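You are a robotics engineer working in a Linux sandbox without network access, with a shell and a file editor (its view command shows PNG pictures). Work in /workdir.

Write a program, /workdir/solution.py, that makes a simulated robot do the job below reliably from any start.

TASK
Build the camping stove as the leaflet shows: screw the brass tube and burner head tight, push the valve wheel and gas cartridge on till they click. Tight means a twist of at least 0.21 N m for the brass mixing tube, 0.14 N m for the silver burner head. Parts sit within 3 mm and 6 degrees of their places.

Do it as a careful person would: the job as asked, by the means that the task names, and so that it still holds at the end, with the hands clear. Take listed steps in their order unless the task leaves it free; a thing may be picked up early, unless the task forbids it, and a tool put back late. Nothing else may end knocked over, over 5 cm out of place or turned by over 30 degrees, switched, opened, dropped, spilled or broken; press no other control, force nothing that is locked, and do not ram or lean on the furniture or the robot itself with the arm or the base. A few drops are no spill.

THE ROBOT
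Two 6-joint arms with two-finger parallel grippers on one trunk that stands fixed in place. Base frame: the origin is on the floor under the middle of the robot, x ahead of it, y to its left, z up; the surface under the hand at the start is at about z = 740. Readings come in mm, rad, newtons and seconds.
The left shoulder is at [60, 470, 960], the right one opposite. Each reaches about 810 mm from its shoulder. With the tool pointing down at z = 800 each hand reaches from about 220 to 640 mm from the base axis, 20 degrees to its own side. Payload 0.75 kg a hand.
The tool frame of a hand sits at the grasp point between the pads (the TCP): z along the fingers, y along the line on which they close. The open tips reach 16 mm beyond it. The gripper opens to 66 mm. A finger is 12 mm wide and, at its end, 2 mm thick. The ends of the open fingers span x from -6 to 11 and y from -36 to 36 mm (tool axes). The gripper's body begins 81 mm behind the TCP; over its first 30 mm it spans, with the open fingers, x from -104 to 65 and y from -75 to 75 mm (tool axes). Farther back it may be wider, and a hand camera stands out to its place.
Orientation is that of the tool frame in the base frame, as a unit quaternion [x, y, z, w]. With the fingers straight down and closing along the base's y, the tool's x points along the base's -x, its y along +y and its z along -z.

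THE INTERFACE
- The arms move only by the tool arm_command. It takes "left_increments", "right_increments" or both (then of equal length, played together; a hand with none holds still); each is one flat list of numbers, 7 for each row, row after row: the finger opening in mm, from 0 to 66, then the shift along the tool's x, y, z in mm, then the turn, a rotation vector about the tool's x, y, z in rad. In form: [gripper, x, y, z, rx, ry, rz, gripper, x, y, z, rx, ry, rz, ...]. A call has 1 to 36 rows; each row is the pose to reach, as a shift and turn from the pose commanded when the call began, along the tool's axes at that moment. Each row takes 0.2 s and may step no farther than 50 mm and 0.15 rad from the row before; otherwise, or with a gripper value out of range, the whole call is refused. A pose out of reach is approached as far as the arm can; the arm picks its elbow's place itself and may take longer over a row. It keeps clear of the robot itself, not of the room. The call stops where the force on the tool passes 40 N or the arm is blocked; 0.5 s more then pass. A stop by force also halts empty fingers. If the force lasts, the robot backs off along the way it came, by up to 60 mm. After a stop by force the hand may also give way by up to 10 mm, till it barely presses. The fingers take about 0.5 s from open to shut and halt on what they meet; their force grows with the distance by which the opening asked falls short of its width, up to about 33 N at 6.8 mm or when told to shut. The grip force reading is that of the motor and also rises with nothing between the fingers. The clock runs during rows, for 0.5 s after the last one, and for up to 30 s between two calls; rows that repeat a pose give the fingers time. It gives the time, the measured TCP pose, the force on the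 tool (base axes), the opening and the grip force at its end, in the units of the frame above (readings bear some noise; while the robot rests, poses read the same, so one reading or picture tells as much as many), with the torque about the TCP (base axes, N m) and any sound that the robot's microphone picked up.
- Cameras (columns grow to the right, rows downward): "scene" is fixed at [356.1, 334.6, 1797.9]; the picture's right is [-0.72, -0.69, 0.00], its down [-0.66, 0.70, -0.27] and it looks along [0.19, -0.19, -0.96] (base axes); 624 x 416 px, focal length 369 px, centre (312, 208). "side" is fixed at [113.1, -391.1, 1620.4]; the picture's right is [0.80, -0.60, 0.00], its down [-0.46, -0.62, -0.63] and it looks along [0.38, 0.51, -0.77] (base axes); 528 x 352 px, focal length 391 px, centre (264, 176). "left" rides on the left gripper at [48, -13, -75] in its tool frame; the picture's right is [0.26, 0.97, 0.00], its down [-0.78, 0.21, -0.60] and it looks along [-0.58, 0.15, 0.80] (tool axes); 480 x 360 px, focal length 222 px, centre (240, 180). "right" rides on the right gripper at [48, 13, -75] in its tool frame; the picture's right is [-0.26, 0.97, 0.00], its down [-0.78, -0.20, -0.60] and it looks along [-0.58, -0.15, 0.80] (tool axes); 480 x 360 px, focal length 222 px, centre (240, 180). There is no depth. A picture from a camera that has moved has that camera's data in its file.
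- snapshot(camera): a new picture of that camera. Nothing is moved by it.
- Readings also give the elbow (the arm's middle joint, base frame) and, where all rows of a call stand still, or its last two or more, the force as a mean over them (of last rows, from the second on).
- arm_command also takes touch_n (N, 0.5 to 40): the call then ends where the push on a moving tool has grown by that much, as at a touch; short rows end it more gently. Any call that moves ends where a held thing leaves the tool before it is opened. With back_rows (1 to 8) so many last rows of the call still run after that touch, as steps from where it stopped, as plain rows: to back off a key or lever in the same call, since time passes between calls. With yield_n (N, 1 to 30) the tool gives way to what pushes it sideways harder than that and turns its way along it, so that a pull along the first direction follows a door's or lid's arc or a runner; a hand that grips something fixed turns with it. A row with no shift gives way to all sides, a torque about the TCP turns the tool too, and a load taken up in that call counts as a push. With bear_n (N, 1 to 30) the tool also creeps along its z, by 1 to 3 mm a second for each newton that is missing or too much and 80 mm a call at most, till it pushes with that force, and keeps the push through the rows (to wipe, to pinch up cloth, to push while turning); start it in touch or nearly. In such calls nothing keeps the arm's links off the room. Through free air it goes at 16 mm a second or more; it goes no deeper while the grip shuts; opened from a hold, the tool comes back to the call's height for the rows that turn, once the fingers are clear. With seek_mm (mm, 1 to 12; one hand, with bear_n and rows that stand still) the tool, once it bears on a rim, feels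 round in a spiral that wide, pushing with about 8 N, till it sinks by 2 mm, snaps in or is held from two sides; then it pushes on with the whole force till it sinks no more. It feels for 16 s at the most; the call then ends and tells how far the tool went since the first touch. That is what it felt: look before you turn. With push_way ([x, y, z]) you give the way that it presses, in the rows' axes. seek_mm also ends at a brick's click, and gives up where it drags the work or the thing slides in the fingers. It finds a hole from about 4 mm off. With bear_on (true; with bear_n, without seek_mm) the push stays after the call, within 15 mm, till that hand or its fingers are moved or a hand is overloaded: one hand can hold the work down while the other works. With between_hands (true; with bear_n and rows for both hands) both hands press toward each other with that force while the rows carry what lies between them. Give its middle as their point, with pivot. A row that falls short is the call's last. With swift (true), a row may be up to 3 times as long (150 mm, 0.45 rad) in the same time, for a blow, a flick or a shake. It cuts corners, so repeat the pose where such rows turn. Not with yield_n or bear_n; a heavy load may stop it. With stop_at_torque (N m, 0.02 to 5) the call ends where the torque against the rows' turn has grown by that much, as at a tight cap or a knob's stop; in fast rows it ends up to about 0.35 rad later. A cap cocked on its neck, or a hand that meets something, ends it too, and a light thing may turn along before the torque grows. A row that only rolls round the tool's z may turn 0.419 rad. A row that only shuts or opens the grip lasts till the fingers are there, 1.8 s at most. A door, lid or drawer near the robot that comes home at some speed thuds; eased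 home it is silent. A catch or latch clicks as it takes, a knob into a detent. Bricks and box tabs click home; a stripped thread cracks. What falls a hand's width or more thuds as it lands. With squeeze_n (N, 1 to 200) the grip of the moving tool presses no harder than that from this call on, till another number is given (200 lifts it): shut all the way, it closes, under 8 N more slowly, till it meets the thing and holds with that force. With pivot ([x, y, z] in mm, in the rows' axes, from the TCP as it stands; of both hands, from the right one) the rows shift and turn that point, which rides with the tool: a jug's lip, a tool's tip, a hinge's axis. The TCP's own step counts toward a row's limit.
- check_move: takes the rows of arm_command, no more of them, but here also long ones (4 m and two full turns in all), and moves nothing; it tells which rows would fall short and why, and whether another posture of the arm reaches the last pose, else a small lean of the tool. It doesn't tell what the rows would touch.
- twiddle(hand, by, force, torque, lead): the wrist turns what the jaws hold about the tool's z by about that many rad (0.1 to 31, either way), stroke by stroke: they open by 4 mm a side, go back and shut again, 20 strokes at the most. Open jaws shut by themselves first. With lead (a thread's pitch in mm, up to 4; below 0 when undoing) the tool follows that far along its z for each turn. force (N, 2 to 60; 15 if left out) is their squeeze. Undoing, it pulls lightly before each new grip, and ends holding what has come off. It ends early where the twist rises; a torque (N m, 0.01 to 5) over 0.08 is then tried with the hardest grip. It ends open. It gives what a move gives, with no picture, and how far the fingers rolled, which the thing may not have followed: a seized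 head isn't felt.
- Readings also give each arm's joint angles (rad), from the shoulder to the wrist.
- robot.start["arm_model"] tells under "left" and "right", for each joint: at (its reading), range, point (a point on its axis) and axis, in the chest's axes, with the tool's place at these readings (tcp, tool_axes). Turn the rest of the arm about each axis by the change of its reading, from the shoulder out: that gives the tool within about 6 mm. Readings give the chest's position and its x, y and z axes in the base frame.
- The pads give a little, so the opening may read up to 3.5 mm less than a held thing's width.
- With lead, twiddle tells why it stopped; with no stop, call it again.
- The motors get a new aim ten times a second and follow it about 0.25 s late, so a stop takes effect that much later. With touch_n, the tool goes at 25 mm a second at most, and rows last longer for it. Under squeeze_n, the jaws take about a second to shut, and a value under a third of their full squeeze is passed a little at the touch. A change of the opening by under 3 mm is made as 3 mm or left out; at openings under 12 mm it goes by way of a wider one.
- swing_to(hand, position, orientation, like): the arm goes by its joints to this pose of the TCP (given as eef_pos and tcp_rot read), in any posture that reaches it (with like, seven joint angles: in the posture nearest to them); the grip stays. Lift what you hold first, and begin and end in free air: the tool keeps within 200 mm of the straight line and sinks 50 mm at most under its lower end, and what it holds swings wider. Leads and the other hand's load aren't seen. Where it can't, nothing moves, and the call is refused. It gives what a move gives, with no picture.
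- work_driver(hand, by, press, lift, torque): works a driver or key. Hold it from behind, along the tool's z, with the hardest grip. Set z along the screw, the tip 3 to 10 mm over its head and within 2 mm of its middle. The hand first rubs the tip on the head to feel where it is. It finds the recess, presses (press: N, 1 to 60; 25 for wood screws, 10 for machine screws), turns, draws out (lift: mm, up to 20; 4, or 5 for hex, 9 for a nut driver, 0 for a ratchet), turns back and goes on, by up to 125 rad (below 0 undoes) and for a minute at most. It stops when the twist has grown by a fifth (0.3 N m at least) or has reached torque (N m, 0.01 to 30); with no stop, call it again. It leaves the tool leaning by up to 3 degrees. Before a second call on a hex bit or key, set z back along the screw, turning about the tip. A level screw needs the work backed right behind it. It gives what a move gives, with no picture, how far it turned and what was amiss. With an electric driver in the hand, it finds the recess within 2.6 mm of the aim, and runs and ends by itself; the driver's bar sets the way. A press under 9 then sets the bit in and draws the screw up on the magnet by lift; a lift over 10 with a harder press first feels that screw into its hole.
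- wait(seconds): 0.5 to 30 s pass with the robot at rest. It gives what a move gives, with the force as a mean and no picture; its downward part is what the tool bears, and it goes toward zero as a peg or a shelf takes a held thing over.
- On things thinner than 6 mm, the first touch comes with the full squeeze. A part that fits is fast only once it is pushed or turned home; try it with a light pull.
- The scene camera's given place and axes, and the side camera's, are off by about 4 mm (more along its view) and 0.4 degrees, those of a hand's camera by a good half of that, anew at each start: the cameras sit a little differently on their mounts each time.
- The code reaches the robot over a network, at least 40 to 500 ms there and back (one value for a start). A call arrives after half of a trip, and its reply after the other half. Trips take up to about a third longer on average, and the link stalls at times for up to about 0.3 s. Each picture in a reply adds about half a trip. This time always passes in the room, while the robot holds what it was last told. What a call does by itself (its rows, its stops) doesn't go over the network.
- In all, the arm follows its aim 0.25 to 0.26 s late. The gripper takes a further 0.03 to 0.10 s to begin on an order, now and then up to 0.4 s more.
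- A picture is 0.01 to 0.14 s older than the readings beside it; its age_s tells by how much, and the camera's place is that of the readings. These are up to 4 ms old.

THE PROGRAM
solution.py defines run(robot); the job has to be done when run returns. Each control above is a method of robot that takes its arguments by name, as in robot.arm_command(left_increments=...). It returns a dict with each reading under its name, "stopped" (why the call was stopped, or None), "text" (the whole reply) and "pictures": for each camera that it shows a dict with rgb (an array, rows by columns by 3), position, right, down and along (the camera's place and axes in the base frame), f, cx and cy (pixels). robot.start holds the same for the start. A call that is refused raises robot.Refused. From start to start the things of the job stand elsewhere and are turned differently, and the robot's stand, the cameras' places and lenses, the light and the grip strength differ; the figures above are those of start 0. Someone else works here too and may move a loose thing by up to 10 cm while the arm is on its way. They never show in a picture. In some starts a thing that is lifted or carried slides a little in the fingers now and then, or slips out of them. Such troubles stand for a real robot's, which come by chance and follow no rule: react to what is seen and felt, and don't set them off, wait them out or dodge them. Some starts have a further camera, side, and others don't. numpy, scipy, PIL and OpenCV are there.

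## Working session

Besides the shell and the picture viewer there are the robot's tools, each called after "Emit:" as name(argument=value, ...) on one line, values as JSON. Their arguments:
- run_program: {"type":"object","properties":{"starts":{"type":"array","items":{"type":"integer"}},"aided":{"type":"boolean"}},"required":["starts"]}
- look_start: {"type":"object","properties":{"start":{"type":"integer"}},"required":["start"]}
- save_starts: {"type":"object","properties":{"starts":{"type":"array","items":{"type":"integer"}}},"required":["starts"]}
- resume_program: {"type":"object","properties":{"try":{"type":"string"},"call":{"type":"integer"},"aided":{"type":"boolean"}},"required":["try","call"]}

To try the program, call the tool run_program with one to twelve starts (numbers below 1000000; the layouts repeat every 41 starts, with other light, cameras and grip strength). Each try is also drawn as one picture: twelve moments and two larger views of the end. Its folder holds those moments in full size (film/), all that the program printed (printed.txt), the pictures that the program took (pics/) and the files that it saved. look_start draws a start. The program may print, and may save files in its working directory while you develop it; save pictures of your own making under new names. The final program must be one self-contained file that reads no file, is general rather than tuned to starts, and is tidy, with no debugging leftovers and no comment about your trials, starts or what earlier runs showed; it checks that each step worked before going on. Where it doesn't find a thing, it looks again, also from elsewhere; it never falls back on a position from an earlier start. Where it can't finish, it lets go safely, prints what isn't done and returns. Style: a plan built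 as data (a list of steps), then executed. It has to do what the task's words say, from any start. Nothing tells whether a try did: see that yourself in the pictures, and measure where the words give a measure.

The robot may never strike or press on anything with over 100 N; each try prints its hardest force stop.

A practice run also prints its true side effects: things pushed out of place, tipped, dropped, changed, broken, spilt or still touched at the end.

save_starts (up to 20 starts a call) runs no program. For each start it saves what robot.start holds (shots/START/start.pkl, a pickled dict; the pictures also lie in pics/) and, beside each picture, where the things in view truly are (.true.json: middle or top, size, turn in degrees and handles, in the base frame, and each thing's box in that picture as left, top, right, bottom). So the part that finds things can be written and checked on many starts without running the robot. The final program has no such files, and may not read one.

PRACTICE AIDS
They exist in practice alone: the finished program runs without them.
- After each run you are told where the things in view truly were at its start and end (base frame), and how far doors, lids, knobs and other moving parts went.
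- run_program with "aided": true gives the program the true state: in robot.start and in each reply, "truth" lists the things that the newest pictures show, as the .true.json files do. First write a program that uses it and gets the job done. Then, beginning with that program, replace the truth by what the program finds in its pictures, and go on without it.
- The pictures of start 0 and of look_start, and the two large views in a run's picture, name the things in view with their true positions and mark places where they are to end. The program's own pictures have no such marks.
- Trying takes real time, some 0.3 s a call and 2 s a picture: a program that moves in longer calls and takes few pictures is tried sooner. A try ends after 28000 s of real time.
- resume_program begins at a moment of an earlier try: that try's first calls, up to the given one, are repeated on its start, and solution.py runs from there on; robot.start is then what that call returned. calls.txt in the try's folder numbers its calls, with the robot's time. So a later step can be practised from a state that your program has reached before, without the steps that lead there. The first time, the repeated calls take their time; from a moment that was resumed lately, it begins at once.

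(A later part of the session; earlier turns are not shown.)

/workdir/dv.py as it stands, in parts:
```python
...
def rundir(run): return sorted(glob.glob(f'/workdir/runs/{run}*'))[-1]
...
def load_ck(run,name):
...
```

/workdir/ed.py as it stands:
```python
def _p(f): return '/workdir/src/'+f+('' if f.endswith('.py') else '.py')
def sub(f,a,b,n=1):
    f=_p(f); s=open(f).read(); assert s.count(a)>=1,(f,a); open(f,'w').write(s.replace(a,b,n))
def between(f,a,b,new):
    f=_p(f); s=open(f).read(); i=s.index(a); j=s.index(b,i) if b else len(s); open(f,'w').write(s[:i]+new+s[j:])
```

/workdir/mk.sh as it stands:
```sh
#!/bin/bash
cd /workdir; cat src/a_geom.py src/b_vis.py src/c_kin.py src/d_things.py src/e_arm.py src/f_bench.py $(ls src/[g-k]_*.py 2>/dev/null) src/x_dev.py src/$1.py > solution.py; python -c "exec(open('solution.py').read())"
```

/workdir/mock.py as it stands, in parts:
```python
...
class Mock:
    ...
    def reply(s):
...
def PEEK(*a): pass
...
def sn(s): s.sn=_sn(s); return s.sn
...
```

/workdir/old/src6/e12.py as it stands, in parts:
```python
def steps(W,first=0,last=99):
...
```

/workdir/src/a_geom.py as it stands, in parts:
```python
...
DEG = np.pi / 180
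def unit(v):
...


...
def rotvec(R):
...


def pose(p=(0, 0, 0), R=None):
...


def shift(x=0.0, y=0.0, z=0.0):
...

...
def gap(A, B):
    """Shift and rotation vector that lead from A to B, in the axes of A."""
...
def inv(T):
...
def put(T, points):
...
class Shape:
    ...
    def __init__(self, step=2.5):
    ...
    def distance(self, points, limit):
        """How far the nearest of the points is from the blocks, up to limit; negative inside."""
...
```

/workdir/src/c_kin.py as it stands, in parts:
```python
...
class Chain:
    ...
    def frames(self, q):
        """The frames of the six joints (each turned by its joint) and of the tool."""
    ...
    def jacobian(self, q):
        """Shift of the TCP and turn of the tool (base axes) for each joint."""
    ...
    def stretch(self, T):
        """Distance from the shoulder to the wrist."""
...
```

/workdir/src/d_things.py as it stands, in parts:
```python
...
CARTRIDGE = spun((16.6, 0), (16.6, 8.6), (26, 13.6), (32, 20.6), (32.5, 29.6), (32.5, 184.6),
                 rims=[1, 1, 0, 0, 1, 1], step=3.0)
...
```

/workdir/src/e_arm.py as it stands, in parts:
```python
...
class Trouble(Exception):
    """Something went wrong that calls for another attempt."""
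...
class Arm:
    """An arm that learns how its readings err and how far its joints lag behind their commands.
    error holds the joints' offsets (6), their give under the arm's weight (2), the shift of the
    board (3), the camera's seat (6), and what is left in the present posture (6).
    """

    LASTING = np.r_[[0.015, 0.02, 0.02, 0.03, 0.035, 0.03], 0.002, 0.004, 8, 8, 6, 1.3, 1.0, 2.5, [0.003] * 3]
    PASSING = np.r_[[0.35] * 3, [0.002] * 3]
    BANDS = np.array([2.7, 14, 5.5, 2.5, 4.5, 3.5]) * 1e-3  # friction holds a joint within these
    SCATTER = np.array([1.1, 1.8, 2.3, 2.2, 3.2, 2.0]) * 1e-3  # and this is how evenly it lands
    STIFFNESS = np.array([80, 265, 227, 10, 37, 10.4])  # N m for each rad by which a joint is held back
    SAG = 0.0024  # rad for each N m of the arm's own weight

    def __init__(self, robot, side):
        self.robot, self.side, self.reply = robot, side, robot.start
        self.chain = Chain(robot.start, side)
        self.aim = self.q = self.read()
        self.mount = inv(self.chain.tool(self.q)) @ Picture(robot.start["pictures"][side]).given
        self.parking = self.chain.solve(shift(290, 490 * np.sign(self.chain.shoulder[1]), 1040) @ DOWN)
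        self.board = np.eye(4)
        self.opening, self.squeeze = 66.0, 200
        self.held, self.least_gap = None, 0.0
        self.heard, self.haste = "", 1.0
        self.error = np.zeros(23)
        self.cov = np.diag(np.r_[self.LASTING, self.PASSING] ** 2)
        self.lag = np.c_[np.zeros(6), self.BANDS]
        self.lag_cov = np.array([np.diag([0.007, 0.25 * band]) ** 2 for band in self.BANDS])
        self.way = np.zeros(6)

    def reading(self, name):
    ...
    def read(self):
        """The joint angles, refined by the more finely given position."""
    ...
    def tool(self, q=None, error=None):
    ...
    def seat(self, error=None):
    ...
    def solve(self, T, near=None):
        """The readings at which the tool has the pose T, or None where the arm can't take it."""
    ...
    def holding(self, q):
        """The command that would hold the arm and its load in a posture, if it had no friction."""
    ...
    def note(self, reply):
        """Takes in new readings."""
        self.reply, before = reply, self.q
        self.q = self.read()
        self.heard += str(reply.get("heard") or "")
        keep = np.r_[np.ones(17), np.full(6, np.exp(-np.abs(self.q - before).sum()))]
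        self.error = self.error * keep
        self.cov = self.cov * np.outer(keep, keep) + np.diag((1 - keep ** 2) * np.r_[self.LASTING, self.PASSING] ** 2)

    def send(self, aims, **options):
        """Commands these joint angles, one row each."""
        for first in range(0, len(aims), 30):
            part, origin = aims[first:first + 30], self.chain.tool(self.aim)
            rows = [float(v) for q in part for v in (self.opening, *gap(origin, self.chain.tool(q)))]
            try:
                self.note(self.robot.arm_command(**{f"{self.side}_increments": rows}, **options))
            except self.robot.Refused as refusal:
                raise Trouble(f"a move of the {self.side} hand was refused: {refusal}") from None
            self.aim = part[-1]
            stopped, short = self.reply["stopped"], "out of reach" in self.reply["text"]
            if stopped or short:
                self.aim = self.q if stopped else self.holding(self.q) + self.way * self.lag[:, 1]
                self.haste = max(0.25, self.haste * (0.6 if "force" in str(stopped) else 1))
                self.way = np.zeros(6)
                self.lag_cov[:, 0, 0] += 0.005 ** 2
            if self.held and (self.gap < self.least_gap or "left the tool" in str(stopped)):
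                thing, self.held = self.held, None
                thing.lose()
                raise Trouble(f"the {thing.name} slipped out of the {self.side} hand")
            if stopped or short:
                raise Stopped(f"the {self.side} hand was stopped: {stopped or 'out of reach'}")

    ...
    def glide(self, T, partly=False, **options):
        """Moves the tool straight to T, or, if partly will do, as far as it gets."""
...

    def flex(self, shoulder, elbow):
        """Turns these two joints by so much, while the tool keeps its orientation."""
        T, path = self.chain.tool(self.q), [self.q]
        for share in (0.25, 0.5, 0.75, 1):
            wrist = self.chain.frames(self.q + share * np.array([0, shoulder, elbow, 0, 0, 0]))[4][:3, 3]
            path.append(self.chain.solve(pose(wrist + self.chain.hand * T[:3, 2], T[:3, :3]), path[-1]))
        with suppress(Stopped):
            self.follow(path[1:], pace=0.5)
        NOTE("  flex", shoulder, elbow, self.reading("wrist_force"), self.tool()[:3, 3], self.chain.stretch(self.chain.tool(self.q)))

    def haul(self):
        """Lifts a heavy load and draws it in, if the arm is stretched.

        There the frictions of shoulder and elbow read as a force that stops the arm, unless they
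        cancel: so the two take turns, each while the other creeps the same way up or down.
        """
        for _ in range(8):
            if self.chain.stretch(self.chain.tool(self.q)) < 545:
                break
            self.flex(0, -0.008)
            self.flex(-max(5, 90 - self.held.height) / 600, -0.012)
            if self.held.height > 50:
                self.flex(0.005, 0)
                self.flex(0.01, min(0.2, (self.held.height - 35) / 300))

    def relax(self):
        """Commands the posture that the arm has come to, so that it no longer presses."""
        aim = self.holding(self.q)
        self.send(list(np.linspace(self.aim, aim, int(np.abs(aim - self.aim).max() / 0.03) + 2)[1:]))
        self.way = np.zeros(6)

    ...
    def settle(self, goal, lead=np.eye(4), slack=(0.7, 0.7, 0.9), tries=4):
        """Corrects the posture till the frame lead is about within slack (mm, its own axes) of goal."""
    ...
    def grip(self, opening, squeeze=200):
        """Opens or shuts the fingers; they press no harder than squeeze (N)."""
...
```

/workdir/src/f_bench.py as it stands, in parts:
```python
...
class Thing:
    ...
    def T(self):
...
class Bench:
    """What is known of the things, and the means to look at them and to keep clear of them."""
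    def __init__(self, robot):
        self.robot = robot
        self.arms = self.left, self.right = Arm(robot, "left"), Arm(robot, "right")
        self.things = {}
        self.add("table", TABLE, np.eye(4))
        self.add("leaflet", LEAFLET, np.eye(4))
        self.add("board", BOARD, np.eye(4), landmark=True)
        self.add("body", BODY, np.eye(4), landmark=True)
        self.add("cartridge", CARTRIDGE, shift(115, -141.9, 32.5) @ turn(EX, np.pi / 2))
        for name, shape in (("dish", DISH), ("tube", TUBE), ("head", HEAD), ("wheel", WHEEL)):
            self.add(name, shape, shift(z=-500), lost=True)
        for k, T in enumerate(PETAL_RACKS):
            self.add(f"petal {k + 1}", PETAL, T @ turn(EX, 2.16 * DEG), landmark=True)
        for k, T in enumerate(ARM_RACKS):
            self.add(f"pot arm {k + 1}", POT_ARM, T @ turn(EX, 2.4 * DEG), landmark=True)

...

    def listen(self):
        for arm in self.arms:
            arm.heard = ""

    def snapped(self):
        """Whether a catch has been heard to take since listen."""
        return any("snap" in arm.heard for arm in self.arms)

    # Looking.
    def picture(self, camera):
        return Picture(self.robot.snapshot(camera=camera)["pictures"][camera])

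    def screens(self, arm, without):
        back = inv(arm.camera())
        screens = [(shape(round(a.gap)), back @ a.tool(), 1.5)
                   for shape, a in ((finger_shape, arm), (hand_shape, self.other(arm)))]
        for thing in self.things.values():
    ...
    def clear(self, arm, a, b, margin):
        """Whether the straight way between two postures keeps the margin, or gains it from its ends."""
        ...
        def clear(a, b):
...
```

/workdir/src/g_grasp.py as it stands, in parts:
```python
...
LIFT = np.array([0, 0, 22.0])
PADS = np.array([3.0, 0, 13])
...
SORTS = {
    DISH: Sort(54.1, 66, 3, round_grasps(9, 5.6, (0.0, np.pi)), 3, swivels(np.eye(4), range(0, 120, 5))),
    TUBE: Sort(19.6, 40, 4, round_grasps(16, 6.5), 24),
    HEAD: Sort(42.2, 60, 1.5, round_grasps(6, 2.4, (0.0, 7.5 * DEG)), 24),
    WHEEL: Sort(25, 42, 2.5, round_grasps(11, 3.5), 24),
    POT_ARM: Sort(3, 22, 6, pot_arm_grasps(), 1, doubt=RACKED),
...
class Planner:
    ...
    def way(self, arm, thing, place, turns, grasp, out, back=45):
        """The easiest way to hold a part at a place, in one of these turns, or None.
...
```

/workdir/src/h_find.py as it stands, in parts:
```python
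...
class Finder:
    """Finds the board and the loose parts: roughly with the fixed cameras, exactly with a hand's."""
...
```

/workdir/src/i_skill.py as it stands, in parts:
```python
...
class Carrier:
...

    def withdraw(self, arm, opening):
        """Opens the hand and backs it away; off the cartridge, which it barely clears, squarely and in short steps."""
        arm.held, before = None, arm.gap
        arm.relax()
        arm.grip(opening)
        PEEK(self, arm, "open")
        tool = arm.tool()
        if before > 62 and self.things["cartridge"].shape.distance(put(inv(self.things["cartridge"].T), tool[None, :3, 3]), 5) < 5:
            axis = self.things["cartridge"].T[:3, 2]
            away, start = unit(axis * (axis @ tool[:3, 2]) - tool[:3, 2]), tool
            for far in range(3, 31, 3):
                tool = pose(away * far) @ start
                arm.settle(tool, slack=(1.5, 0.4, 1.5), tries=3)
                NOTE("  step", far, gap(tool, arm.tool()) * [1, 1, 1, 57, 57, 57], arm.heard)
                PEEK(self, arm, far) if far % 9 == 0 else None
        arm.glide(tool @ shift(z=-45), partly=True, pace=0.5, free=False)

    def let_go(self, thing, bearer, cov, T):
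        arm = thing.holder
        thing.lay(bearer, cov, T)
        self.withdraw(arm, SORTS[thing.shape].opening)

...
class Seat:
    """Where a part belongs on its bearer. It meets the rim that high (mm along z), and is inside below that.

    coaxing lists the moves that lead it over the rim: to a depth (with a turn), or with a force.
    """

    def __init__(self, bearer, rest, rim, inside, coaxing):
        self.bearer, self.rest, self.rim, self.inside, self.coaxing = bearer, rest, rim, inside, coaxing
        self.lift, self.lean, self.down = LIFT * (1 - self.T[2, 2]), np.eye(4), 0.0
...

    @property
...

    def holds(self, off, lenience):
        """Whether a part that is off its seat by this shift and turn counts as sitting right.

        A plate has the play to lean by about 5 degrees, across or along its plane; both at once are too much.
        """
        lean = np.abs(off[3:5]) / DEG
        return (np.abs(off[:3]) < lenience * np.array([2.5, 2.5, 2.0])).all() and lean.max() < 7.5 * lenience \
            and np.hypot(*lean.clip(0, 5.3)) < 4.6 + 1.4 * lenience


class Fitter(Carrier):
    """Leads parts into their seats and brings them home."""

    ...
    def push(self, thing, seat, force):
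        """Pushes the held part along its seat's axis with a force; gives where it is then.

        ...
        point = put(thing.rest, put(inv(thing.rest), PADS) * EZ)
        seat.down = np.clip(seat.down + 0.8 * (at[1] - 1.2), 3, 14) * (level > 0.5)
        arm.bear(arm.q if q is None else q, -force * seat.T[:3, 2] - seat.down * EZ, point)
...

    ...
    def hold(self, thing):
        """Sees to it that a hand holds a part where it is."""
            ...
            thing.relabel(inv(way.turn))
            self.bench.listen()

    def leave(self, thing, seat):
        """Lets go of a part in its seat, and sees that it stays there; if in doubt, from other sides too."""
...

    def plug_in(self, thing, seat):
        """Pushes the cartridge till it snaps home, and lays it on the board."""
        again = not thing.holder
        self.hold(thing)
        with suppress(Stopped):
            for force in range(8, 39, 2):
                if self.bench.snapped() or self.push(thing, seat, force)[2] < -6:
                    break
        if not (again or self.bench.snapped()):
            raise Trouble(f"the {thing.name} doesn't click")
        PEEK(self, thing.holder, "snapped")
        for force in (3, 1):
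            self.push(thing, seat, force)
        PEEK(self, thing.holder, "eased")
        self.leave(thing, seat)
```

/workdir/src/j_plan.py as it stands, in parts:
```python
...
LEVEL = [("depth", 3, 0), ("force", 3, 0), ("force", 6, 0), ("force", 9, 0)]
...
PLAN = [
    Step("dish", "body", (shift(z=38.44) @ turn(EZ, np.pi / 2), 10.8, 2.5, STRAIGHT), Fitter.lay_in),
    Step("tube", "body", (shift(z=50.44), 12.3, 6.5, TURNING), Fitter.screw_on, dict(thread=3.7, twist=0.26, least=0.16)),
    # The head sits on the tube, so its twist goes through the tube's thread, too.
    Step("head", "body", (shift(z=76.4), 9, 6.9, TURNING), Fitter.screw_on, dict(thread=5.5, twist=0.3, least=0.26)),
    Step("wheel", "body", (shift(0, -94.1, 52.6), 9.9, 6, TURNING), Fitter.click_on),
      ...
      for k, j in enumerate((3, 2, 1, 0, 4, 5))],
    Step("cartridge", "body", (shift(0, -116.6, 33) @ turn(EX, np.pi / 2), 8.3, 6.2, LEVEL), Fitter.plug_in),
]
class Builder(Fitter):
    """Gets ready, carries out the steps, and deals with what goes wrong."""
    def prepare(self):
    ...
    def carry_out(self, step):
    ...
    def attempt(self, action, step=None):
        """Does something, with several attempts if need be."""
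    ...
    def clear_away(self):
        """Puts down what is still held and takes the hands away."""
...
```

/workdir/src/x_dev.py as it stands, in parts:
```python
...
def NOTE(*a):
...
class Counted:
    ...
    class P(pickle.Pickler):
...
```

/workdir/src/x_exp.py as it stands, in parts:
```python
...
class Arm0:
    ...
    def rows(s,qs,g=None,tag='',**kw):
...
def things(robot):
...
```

```bash
cd /workdir; cat > t44.py <<'E'
from dv import *
import sys
for run in sys.argv[1:]:
    S=pickle.load(open(rundir(run)+'/sent.pkl','rb')); W=load_ck(run,'cartridge')
    n=0
    for i,s in enumerate(S):
        if s['held']=='cartridge' or (i+1<len(S) and S[i+1]['held']=='cartridge'):
            arm=getattr(W.bench,s['side']); J=arm.chain.jacobian(s['q']); tau=-(J[:3].T@s['F']/1000+J[3:].T@s['M'])
            print(run[-3:],f"{s['t']:.0f}",'q',np.round(s['q'][1:3],3),'aim-q',np.round((s['aim']-s['q'])[1:3]*1e3),'hold-q',np.round((s['hold']-s['q'])[1:3]*1e3),'band',np.round(s['band'][1:3]*1e3),'tau',np.round(tau[[1,2,4]],1),'F',np.round(s['F']),round(arm.chain.stretch(arm.chain.tool(s['q']))),'STOP' if s['stop'] else '')
            n+=1
            if n>13: break
E
OMP_NUM_THREADS=1 python t44.py 040_start505 040_start516 040_start525 040_start515
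```

```text
505 329 q [1.08 0.83] aim-q [-37. -11.] hold-q [-26.  -8.] band [14.  3.] tau [0.6 0.9 0.7] F [ 2.  2. -0.] 576 
505 331 q [1.08 0.81] aim-q [-37. -13.] hold-q [-34. -15.] band [14.  3.] tau [-5.3 -4.7 -2.1] F [-9. -7. -5.] 577 
505 332 q [1.08 0.8 ] aim-q [-186.  -17.] hold-q [-34. -13.] band [14.  3.] tau [0.3 1.  0.6] F [ 5.  4. -1.] 578 STOP
505 334 q [1.08 0.8 ] aim-q [-21. -24.] hold-q [-34. -13.] band [14.  3.] tau [-6.2 -3.3 -0.7] F [ 1.  2. -9.] 578 
505 335 q [1.08 0.79] aim-q [-187.  -27.] hold-q [-34. -19.] band [14.  3.] tau [-0.  -0.1 -0.2] F [-0.  0.  0.] 579 STOP
505 337 q [1.08 0.78] aim-q [-20. -17.] hold-q [-34. -19.] band [14.  3.] tau [-5.8 -4.2 -1.6] F [-4. -4. -7.] 580 
505 338 q [1.08 0.78] aim-q [-179.  -27.] hold-q [-34. -15.] band [14.  3.] tau [-0.1 -0.8 -0.7] F [-4. -2.  1.] 581 STOP
505 340 q [1.08 0.76] aim-q [-20. -13.] hold-q [-34. -15.] band [14.  3.] tau [-6.  -4.6 -1.9] F [-6. -4. -7.] 582 
505 342 q [1.08 0.75] aim-q [-168.  -17.] hold-q [-34. -11.] band [14.  3.] tau [-1.8 -2.6 -1.6] F [-8. -6. -1.] 582 STOP
505 343 q [1.08 0.75] aim-q [-20. -17.] hold-q [-34. -11.] band [14.  3.] tau [-6.2 -4.3 -1.6] F [-4. -3. -8.] 583 
505 344 q [1.08 0.75] aim-q [-171.  -32.] hold-q [-34. -13.] band [14.  3.] tau [0.4 1.3 0.8] F [ 6.  4. -0.] 583 STOP
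505 346 q [1.08 0.73] aim-q [-19.  -3.] hold-q [-35. -14.] band [14.  3.] tau [-2.1  2.   2.4] F [17. 15. -7.] 584 
505 348 q [1.08 0.73] aim-q [-158.  -18.] hold-q [-35.  -2.] band [14.  3.] tau [1.  1.5 1. ] F [5. 4. 0.] 584 STOP
505 349 q [1.07 0.72] aim-q [-19.  -5.] hold-q [-35.  -2.] band [14.  3.] tau [-4.6 -2.7 -0.7] F [-0.  0. -6.] 585 
516 280 q [1.06 0.8 ] aim-q [-13. -15.] hold-q [-22.  -7.] band [12.  7.] tau [4.3 3.4 1.3] F [5. 4. 5.] 579 
516 281 q [1.06 0.78] aim-q [-19. -10.] hold-q [-30. -12.] band [12.  7.] tau [-2.1 -3.5 -2.4] F [-12.  -8.   0.] 580 
516 282 q [1.05 0.77] aim-q [-174.  -20.] hold-q [-30. -10.] band [12.  6.] tau [0.5 1.4 1. ] F [ 6.  5. -1.] 581 STOP
516 283 q [1.05 0.76] aim-q [-18. -15.] hold-q [-30. -11.] band [12.  6.] tau [-3.9 -1.2  0.4] F [ 6.  3. -7.] 582 
516 285 q [1.05 0.75] aim-q [-163.  -14.] hold-q [-30.  -9.] band [12.  6.] tau [-0.3  0.2  0.3] F [ 3.  1. -1.] 583 STOP
516 286 q [1.05 0.73] aim-q [-18.  -6.] hold-q [-30.  -9.] band [12.  6.] tau [-5.  -3.2 -0.9] F [-3. -2. -7.] 584 
516 288 q [1.04 0.73] aim-q [-148.  -21.] hold-q [-30.  -1.] band [12.  6.] tau [-1.7 -1.9 -1.1] F [-5. -4. -1.] 584 STOP
516 289 q [1.04 0.72] aim-q [-18.  -0.] hold-q [-30.  -1.] band [12.  6.] tau [-4.8 -4.2 -2. ] F [-9. -6. -6.] 585 
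516 297 q [0.93 0.71] aim-q [-28. -12.] hold-q [-30.   5.] band [12.  6.] tau [-2.7  2.3  3.9] F [20. 13. -7.] 586 
516 299 q [0.93 0.72] aim-q [ -1. -16.] hold-q [-17.  -0.] band [11.  6.] tau [-4.9 -5.3 -3.2] F [-13.  -9.  -6.] 585 
516 305 q [0.93 0.93] aim-q [ 9. -4.] hold-q [-14.   0.] band [13.  6.] tau [1.2 1.  0.3] F [2. 1. 2.] 565 
516 306 q [0.93 0.93] aim-q [  5. -11.] hold-q [-9. -3.] band [14.  5.] tau [-2.7 -4.6 -3.1] F [-13.  -9.  -1.] 566 
516 310 q [0.84 0.93] aim-q [-25. -20.] hold-q [-9. -4.] band [14.  6.] tau [-5.3 -0.7  1.6] F [ 10.   7. -10.] 566 
516 311 q [0.84 0.92] aim-q [ 10. -11.] hold-q [-9. -8.] band [14.  6.] tau [-0.8 -2.2 -1.8] F [-7. -5.  0.] 566 
525 245 q [0.95 0.98] aim-q [-9. -7.] hold-q [-22. -10.] band [15.  5.] tau [-0.8 -4.5 -3.4] F [-18. -10.   4.] 560 
525 246 q [0.95 0.96] aim-q [-17.  -8.] hold-q [-29. -15.] band [15.  5.] tau [-3.6 -6.3 -4. ] F [-19. -11.  -0.] 562 
525 249 q [0.83 0.94] aim-q [-58.  -5.] hold-q [-29. -12.] band [15.  4.] tau [-5.9 -2.1  0.8] F [  5.   3. -11.] 565 
525 250 q [0.83 0.94] aim-q [-19.  -3.] hold-q [-33.  -8.] band [18.  4.] tau [-3.4 -5.7 -3.8] F [-16. -10.  -3.] 565 
525 252 q [0.84 1.09] aim-q [-11.  -9.] hold-q [-34.  -8.] band [17.  4.] tau [0.6 1.1 0.5] F [4. 1. 1.] 547 
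525 253 q [0.84 1.09] aim-q [-14. -20.] hold-q [-31.  -9.] band [18.  3.] tau [-3.4 -5.3 -3.2] F [-13.  -8.  -2.] 547 
525 256 q [0.75 1.07] aim-q [-51. -15.] hold-q [-31. -12.] band [18.  4.] tau [-5.4 -1.6  1.1] F [  6.   4. -11.] 549 
525 257 q [0.75 1.07] aim-q [ -8. -15.] hold-q [-31. -12.] band [18.  4.] tau [-0.2 -1.1 -1. ] F [-3. -3.  1.] 549 
525 259 q [0.76 1.24] aim-q [-12.  -1.] hold-q [-29. -11.] band [19.  4.] tau [1.2 1.  0.1] F [2. 1. 2.] 525 
525 263 q [0.56 1.67] aim-q [-44.  -3.] hold-q [-25.  -8.] band [19.  4.] tau [-2.8  2.8  2.2] F [ 13.   9. -10.] 448 
525 267 q [0.65 1.57] aim-q [ 1. -9.] hold-q [-27.  -7.] band [19.  4.] tau [ 2.4 -2.9 -2.2] F [-11. -11.   9.] 467 
525 269 q [0.66 1.56] aim-q [ 5. -9.] hold-q [-24.  -7.] band [20.  4.] tau [ 3.5 -1.2 -1.5] F [ -7. -10.  10.] 470 
525 271 q [0.66 1.56] aim-q [-2. -4.] hold-q [-20.  -6.] band [21.  4.] tau [ 2.5 -1.4 -1.4] F [-6. -9.  8.] 471 
525 272 q [0.66 1.56] aim-q [-2. -4.] hold-q [-20.  -6.] band [21.  4.] tau [ 1.7 -2.  -1.5] F [-8. -9.  6.] 471 
515 312 q [1.14 0.71] aim-q [ -6. -20.] hold-q [-20. -14.] band [14.  6.] tau [ 1.6 -1.1 -1.6] F [-12.  -8.   6.] 586 
515 314 q [1.15 0.69] aim-q [-20. -11.] hold-q [-29. -20.] band [14.  6.] tau [-0.4 -0.6 -0.5] F [-1. -1.  0.] 588 
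515 316 q [1.14 0.67] aim-q [-184.   -9.] hold-q [-29. -15.] band [14.  5.] tau [-2.2 -3.8 -2.9] F [-18.  -9.   1.] 589 STOP
515 317 q [1.14 0.65] aim-q [-13.  -8.] hold-q [-29. -15.] band [14.  5.] tau [-5.2 -5.  -2.7] F [-14.  -8.  -4.] 591 
515 318 q [1.14 0.65] aim-q [-167.  -23.] hold-q [-29.  -5.] band [14.  5.] tau [-2.4 -4.3 -3.3] F [-20. -11.   1.] 591 STOP
515 320 q [1.14 0.64] aim-q [-15. -18.] hold-q [-29.  -5.] band [14.  5.] tau [-4.3 -2.1 -0.1] F [ 3.  2. -7.] 591 
515 321 q [1.14 0.65] aim-q [-166.  -30.] hold-q [-29. -11.] band [14.  5.] tau [-3.  -5.  -3.8] F [-23. -12.   0.] 591 STOP
515 323 q [1.14 0.64] aim-q [-14. -16.] hold-q [-29. -11.] band [14.  5.] tau [-6.1 -5.1 -2.4] F [-11.  -6.  -6.] 591 
515 324 q [1.14 0.63] aim-q [-162.  -25.] hold-q [-29. -11.] band [14.  5.] tau [-3.3 -5.5 -4.3] F [-25. -14.   0.] 591 STOP
515 326 q [1.14 0.63] aim-q [-15. -24.] hold-q [-29. -11.] band [14.  5.] tau [-3.2 -0.   1.7] F [12.  7. -7.] 591 
515 327 q [1.14 0.62] aim-q [-159.  -26.] hold-q [-29. -17.] band [14.  5.] tau [-3.5 -5.6 -4.4] F [-25. -13.   0.] 592 STOP
515 329 q [1.14 0.61] aim-q [-15. -19.] hold-q [-29. -17.] band [14.  5.] tau [-6.2 -5.  -2.3] F [-10.  -5.  -7.] 593 
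515 330 q [1.14 0.6 ] aim-q [-150.  -18.] hold-q [-29. -14.] band [14.  5.] tau [-1.8 -1.7 -0.9] F [-6. -2. -2.] 593 STOP
515 332 q [1.14 0.59] aim-q [-13. -19.] hold-q [-29. -14.] band [14.  5.] tau [-5.6 -4.8 -2.4] F [-11.  -7.  -6.] 594 
```

```bash
cd /workdir; cat > t45.py <<'E'
from dv import *
import sys
for run in sys.argv[1:]:
    W=load_ck(run,'cartridge'); P=W.planner; th=W.things['cartridge']; seat=W.seat(PLAN[-1]); sort=SORTS[CARTRIDGE]
    print(run,W.bench.left.board[:2,3],np.round(rotvec(W.bench.left.board)[2]/DEG,1))
    arm=W.bench.right; rows=[]
    labels=sorted([((z,t,b),((z - 100) / 25) ** 2 + 2 * (t*DEG) ** 2 + (14 - b) / 4) for z in (100,120,140) for t in range(-45,46,15) for b in (14,9,5,3)],key=lambda x:x[1])
    for k,(g,c) in enumerate(sort.grasps):
        s=P.way(arm,th,seat.T,sort.turns,g,seat.out)
        for j,S in enumerate(sort.turns):
            w=P.way(arm,th,th.T,[S],g,LIFT)
            if w and s: rows.append((arm.chain.stretch(arm.chain.tool(w.q)),labels[k][0],j*10,w.cost,c,s.cost,arm.chain.stretch(arm.chain.tool(s.q))))
    rows.sort(); best=99
    out=[]
    for r in sorted(rows,key=lambda r:r[3]+r[4]+r[5]):
        if not out or r[0]<out[-1][0]-3: out.append(r); print('  ',*[np.round(x,1) if isinstance(x,float) else x for x in r])
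E
OMP_NUM_THREADS=1 python t45.py 040_start505 040_start515 040_start513
```

```text
040_start505 [508.57 186.58] 4.8
   587.8 (120, -30, 3) 120 3.0 3.9 0.3 523.4
   579.5 (140, -30, 3) 120 1.9 5.9 0.3 513.2
   566.9 (140, -15, 3) 130 29.0 5.4 0.2 508.3
   555.8 (140, -30, 3) 130 32.5 5.9 0.3 513.2
   546.2 (140, -15, 3) 140 36.7 5.4 0.2 508.3
   525.7 (140, -30, 5) 150 39.5 5.4 0.3 514.2
040_start515 [512.44 191.31] 5.4
   586.7 (120, -30, 3) 120 2.8 3.9 0.3 522.8
   578.4 (140, -30, 3) 120 1.8 5.9 0.3 512.5
   566.0 (140, -15, 3) 130 29.0 5.4 0.2 507.8
   554.8 (140, -30, 3) 130 32.6 5.9 0.3 512.5
   543.6 (120, -15, 5) 150 36.3 3.0 0.2 521.3
   532.8 (140, -15, 5) 150 36.1 4.9 0.2 508.9
   524.7 (140, -30, 5) 150 39.5 5.4 0.3 513.5
040_start513 [511.44 135.08] 5.2
   582.1 (100, -15, 3) 120 1.7 2.9 0.1 524.2
   573.0 (120, -15, 3) 120 1.1 3.5 0.1 513.2
   569.6 (100, -30, 3) 120 1.4 3.3 0.2 502.7
   562.2 (120, -30, 3) 120 1.2 3.9 0.2 493.3
   555.4 (140, -30, 3) 120 1.1 5.9 0.2 484.6
   546.7 (120, -15, 3) 130 28.8 3.5 0.1 513.2
   537.8 (140, -15, 3) 130 28.7 5.4 0.0 502.8
   531.0 (140, -30, 3) 130 32.2 5.9 0.2 484.6
   522.5 (100, -15, 5) 150 36.0 2.4 0.1 525.0
   512.4 (120, -15, 5) 150 37.2 3.0 0.1 514.0
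```

```bash
cd /workdir; cp -r src old/src12; cat > /tmp/e.py <<'E'
from ed import *
sub('e_arm','[80, 265, 227, 10, 37, 10.4]','[70, 265, 227, 60, 105, 10.4]')
sub('e_arm','''    def __init__(self, robot, side):
        self.robot, self.side, self.reply = robot, side, robot.start''','''    def __init__(self, robot, side, sounds):
        self.robot, self.side, self.sounds, self.reply = robot, side, sounds, robot.start''')
sub('e_arm','''        self.held, self.least_gap = None, 0.0
        self.heard, self.haste = "", 1.0
''','''        self.held, self.least_gap, self.haste = None, 0.0, 1.0
''')
sub('e_arm','''        self.heard += str(reply.get("heard") or "")
''','''        self.sounds += re.findall("snap|pop", str(reply.get("heard")))
''')
sub('e_arm','''self.aim = self.q if stopped else self.holding(self.q) + self.way * self.lag[:, 1]''','''self.aim = self.holding(self.q) + self.way * self.lag[:, 1] * (not stopped)''')
between('e_arm','    def flex(self','    def relax(self','''    def flex(self, shoulder, elbow):
        """Turns the commands of these two joints evenly by so much, while the tool keeps its orientation."""
        R, aims = self.chain.tool(self.aim)[:3, :3], [self.aim]
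        for share in np.linspace(0, 1, int(max(abs(shoulder), abs(elbow)) / 0.012) + 2)[1:]:
            wrist = self.chain.frames(self.aim + share * np.array([0, shoulder, elbow, 0, 0, 0]))[4][:3, 3]
            aims.append(self.chain.solve(pose(wrist + self.chain.hand * R[:, 2], R), aims[-1]))
        with suppress(Stopped):
            self.send(aims[1:])
        NOTE("  flex", shoulder, elbow, self.reading("wrist_force"), self.tool()[:3, 3], self.chain.stretch(self.chain.tool(self.q)))

    def haul(self):
        """Lifts a heavy load and draws it in, if the arm is stretched.

        There the frictions of shoulder and elbow read as a force that stops the arm, unless they
        cancel: so the two always turn the same way, up and down by turns.
        """
        for _ in range(8):
            if self.chain.stretch(self.chain.tool(self.q)) < 545:
                break
            rise = 0.04 + max(0, 110 - self.held.height) / 800
            self.flex(-rise, -rise / 2)
            if self.held.height > 60:
                self.flex(0.03, 0.015)
                self.flex(0.01, min(0.25, (self.held.height - 40) / 320))

''')
sub('f_bench','''        self.robot = robot
        self.arms = self.left, self.right = Arm(robot, "left"), Arm(robot, "right")''','''        self.robot, self.sounds = robot, []
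        self.arms = self.left, self.right = [Arm(robot, side, self.sounds) for side in ("left", "right")]''')
between('f_bench','    def listen(self','    # Looking.','''    def snapped(self):
        """Whether a catch has been heard to take, and not to come undone since."""
        return self.sounds[-1:] == ["snap"]

''')
sub('j_plan','self.bench.listen()','self.bench.sounds.clear()')
sub('i_skill','''            self.bench.listen()
''','')
sub('i_skill',', arm.heard)',', arm.sounds)')
sub('i_skill','''    def __init__(self, bearer, rest, rim, inside, coaxing):
        self.bearer, self.rest, self.rim, self.inside, self.coaxing = bearer, rest, rim, inside, coaxing''','''    def __init__(self, bearer, rest, rim, inside, coaxing, play=5.3):
        self.bearer, self.rest, self.rim, self.inside = bearer, rest, rim, inside
        self.coaxing, self.play = coaxing, play''')
sub('i_skill','''    coaxing lists the moves that lead it over the rim: to a depth (with a turn), or with a force.
''','''    coaxing lists the moves that lead it over the rim: to a depth (with a turn), or with a force.
    play is how far (degrees) it may lean to one side; not to two at once.
''')
between('i_skill','    def holds(self','class Fitter','''    def holds(self, off, lenience):
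        """Whether a part that is off its seat by this shift and turn counts as sitting right."""
        lean = np.abs(off[3:5]) / DEG / self.play
        return (np.abs(off[:3]) < lenience * np.array([2.5, 2.5, 2.0])).all() and lean.max() < 1.42 * lenience \\
            and np.hypot(*lean.clip(0, 1)) < 0.87 + 0.26 * lenience


''')
sub('j_plan','8.3, 6.2, LEVEL)','8.3, 6.2, LEVEL, 1.2)')
sub('i_skill','3, 14) * (level','4, 10) * (level')
between('i_skill','    def plug_in(self',None,'''    def plug_in(self, thing, seat):
        """Pushes the cartridge till it snaps home, and lays it on the board."""
        self.hold(thing)
        with suppress(Stopped):
            for force in range(8, 39, 2):
                if self.bench.snapped() or self.push(thing, seat, force)[2] < -8:
                    break
        if not self.bench.snapped():
            raise Trouble(f"the {thing.name} doesn't click")
        PEEK(self, thing.holder, "snapped")
        for force in (3, 1):
            self.push(thing, seat, force)
        PEEK(self, thing.holder, "eased")
        self.leave(thing, seat)
        if not self.bench.snapped():
            raise Trouble(f"the {thing.name} has come off again")
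        if abs(seat.bearer.T[2, 1]) > 1.2 * DEG:
            raise Trouble("the stove has stuck aslant in its nest")
''')
E
python /tmp/e.py; head -30 src/a_geom.py; grep -n "heard\|listen" src/*.py mock.py | head; grep -h "heard\|snap\|pop" runs/040_start519/notes.txt | cut -c1-200 | head -8
```

```text
import itertools
from collections import namedtuple
from contextlib import contextmanager, suppress
from functools import cached_property, lru_cache

import cv2
import numpy as np
from scipy.linalg import block_diag
from scipy.spatial import ConvexHull
from scipy.spatial.transform import Rotation

# ---------------------------------------------------------------- poses (4 x 4, mm and rad)
EX, EY, EZ = np.eye(3)
DEG = np.pi / 180


def unit(v):
    return np.asarray(v, float) / np.linalg.norm(v)


def rot(v):
    """Rotation matrix of a rotation vector."""
    return cv2.Rodrigues(np.asarray(v, float))[0]


def rotvec(R):
    return Rotation.from_matrix(R[:3, :3]).as_rotvec()


def pose(p=(0, 0, 0), R=None):
src/e_arm.py:138:        self.sounds += re.findall("snap|pop", str(reply.get("heard")))
src/f_bench.py:110:        """Whether a catch has been heard to take, and not to come undone since."""
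mock.py:68:Bench.listen=li; Fitter.twist=lambda s,a:.4
  !! call 90 arm_command t=325.7 ['heard: snap']
[326] peek snapped can [ 0.69  0.76 -2.07 -0.32 -1.26] body [ 0.87  0.72 -0.88 -0.2  -0.11  0.31] gap 64.3 32.2 tool [  -0.46 -210.55   35.11]
[342]   step 3 [-2.7   0.01 -0.05  0.57 -0.17 -0.36] snap
[344]   step 6 [-0.56  0.37 -0.31  0.44 -0.09 -0.19] snap
[346]   step 9 [-0.08 -0.17  0.52  0.77  0.02  0.03] snap
[350]   step 12 [-0.68  0.09  1.11  0.9  -0.25  0.09] snap
[354]   step 15 [ 1.16  0.01 -0.23  0.59 -0.15  0.12] snap
[355]   step 18 [ 1.04 -0.18  1.06  0.7  -0.21  0.12] snap
```

```bash
cd /workdir; cat > /tmp/e.py <<'E'
from ed import *
sub('a_geom','import itertools\n','import itertools\nimport re\n')
between('i_skill','    def withdraw(self','    def let_go(self','''    def withdraw(self, arm, opening):
        """Opens the hand and backs it away; off the cartridge, which it barely clears, squarely and in short steps."""
        arm.held = None
        arm.relax()
        arm.grip(opening)
        PEEK(self, arm, "open")
        start = tool = arm.tool()
        can = self.things["cartridge"].T
        if CARTRIDGE.distance(put(inv(can) @ tool, [PADS]), 5) < 5:
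            away = unit(can[:3, 2] * (can[:3, 2] @ tool[:3, 2]) - tool[:3, 2])
            for far in range(3, 31, 3):
                tool = pose(away * far) @ start
                arm.settle(tool, slack=(1.5, 0.4, 1.5), tries=3)
                NOTE("  step", far, gap(tool, arm.tool()) * [1, 1, 1, 57, 57, 57], arm.sounds)
        arm.glide(tool @ shift(z=-45), partly=True, pace=0.5, free=False)

''')
E
python /tmp/e.py; sed -n 55,75p mock.py | cut -c1-220; cat mk2.sh; grep -n "def distance" -A14 src/a_geom.py
```

```text
    for n in('dish','tube','head','wheel'):
        t=tr(F)[n]; th=F.bench.things[n]
        if th.lost: th.lay(None,LYING,inv(F.true)@shift(*t['centre'][:2],755)@turn(EZ,(t['yaw']+180)*DEG))
def loc(F,th): sv(F); assert F.close_look(th.T[:3,3]*[1,1,0],150+1.2*th.shape.ball[1])[0]
def ov(F,name,slid=0):
    a=F.bench.left; v=a.chain.tool(a.q)[:3,3]-put(F.true,(165,-500,0)); an=np.arctan2(v[1],v[0])-np.arctan2(790,-260)
    p=type('P',(),{})(); p.given=np.eye(4); return p,inv(F.true@shift(165,-500)@turn(EZ,an)@shift(-165,500))
Finder.find_board=fb; Finder.survey=sv; Finder.locate=loc; Finder.overview=ov
Bench.snapped=lambda s:np.random.rand()<.3 or getattr(s,'sn',0)
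_sn=Bench.snapped
def sn(s): s.sn=_sn(s); return s.sn
Bench.snapped=sn
def li(s): s.sn=0
Bench.listen=li; Fitter.twist=lambda s,a:.4
if __name__=='__main__':
  for n in sys.argv[1:]:
    m=Mock(int(n)); t0=time.time(); run(m); print('start',n,'calls',m.calls,'pics',m.pics,'robot s',round(m.r['time_s']),'cpu',round(time.time()-t0))
#!/bin/bash
export OMP_NUM_THREADS=1; k=0
for n in "$@"; do k=$((k+1)); mkdir -p v/m$k; (cd v/m$k; ln -sf ../../shots ../../solution.py .; python ../../mock.py $n; grep -E "route|TROUBLE|Error|line" notes.txt | cut -c1-150 | head -24) > v/o$k.txt 2>&1 & done; wait; for j in $(seq $k); do cat v/o$j.txt; done
202:    def distance(self, points, limit):
203-        """How far the nearest of the points is from the blocks, up to limit; negative inside."""
204-        for planes, middle, radius in self.blocks:
205-            near = points[((points - middle) ** 2).sum(1) < (radius + max(limit, 0)) ** 2]
206-            if len(near):
207-                limit = min(limit, (near @ planes[:, :3].T + planes[:, 3]).max(1).min())
208-        return limit
209-
210-    @cached_property
211-    def ball(self):
212-        """Middle and radius of a sphere round the blocks."""
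213-        middle = (self.skin.min(0) + self.skin.max(0)) / 2
214-        return middle, np.linalg.norm(self.skin - middle, axis=1).max()
215-
216-
```

```bash
cd /workdir; python - <<'E'
s=open('mock.py').read()
i=s.index('Bench.snapped=lambda'); j=s.index("if __name__")
s=s[:i]+'''def sn(s):
    if np.random.rand()<.3: s.sounds.append('snap')
    return bool(s.sounds)
Bench.snapped=sn; Fitter.twist=lambda s,a:.4
'''+s[j:]
open('mock.py','w').write(s)
E
cat > src/e19.py <<'E'
def main(robot):
    Builder.make_room=lambda s:None
    loc=Finder.locate; Finder.locate=lambda s,t:None
    W=Builder(robot); B=W.bench; W.prepare(); Finder.locate=loc
    step=PLAN[-1]; th=W.things['cartridge']
    W.attempt(lambda:W.carry_out(step),step)
    NOTE('AGAIN'); seat=W.seat(step)
    try:
        W.hold(th)
        for F in (4,8,14,18,22,26,30):
            if W.push(th,seat,F)[1]>5: break
            if F in (18,30): PEEK(W,th.holder,'hard')
        W.plug_in(th,seat)
    except Trouble as t: NOTE('TROUBLE',t)
    W.clear_away()
E
./mk.sh e19; timeout 500 ./mk2.sh 0 13
```

```text
Trying again: the cartridge doesn't click.
Trying again: the cartridge doesn't click.
start 0 calls 126 pics 31 robot s 396 cpu 14
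[315] TROUBLE the cartridge doesn't click
[326] TROUBLE the cartridge doesn't click
Trying again: the cartridge doesn't click.
start 13 calls 122 pics 28 robot s 410 cpu 11
[341] TROUBLE the cartridge doesn't click
```

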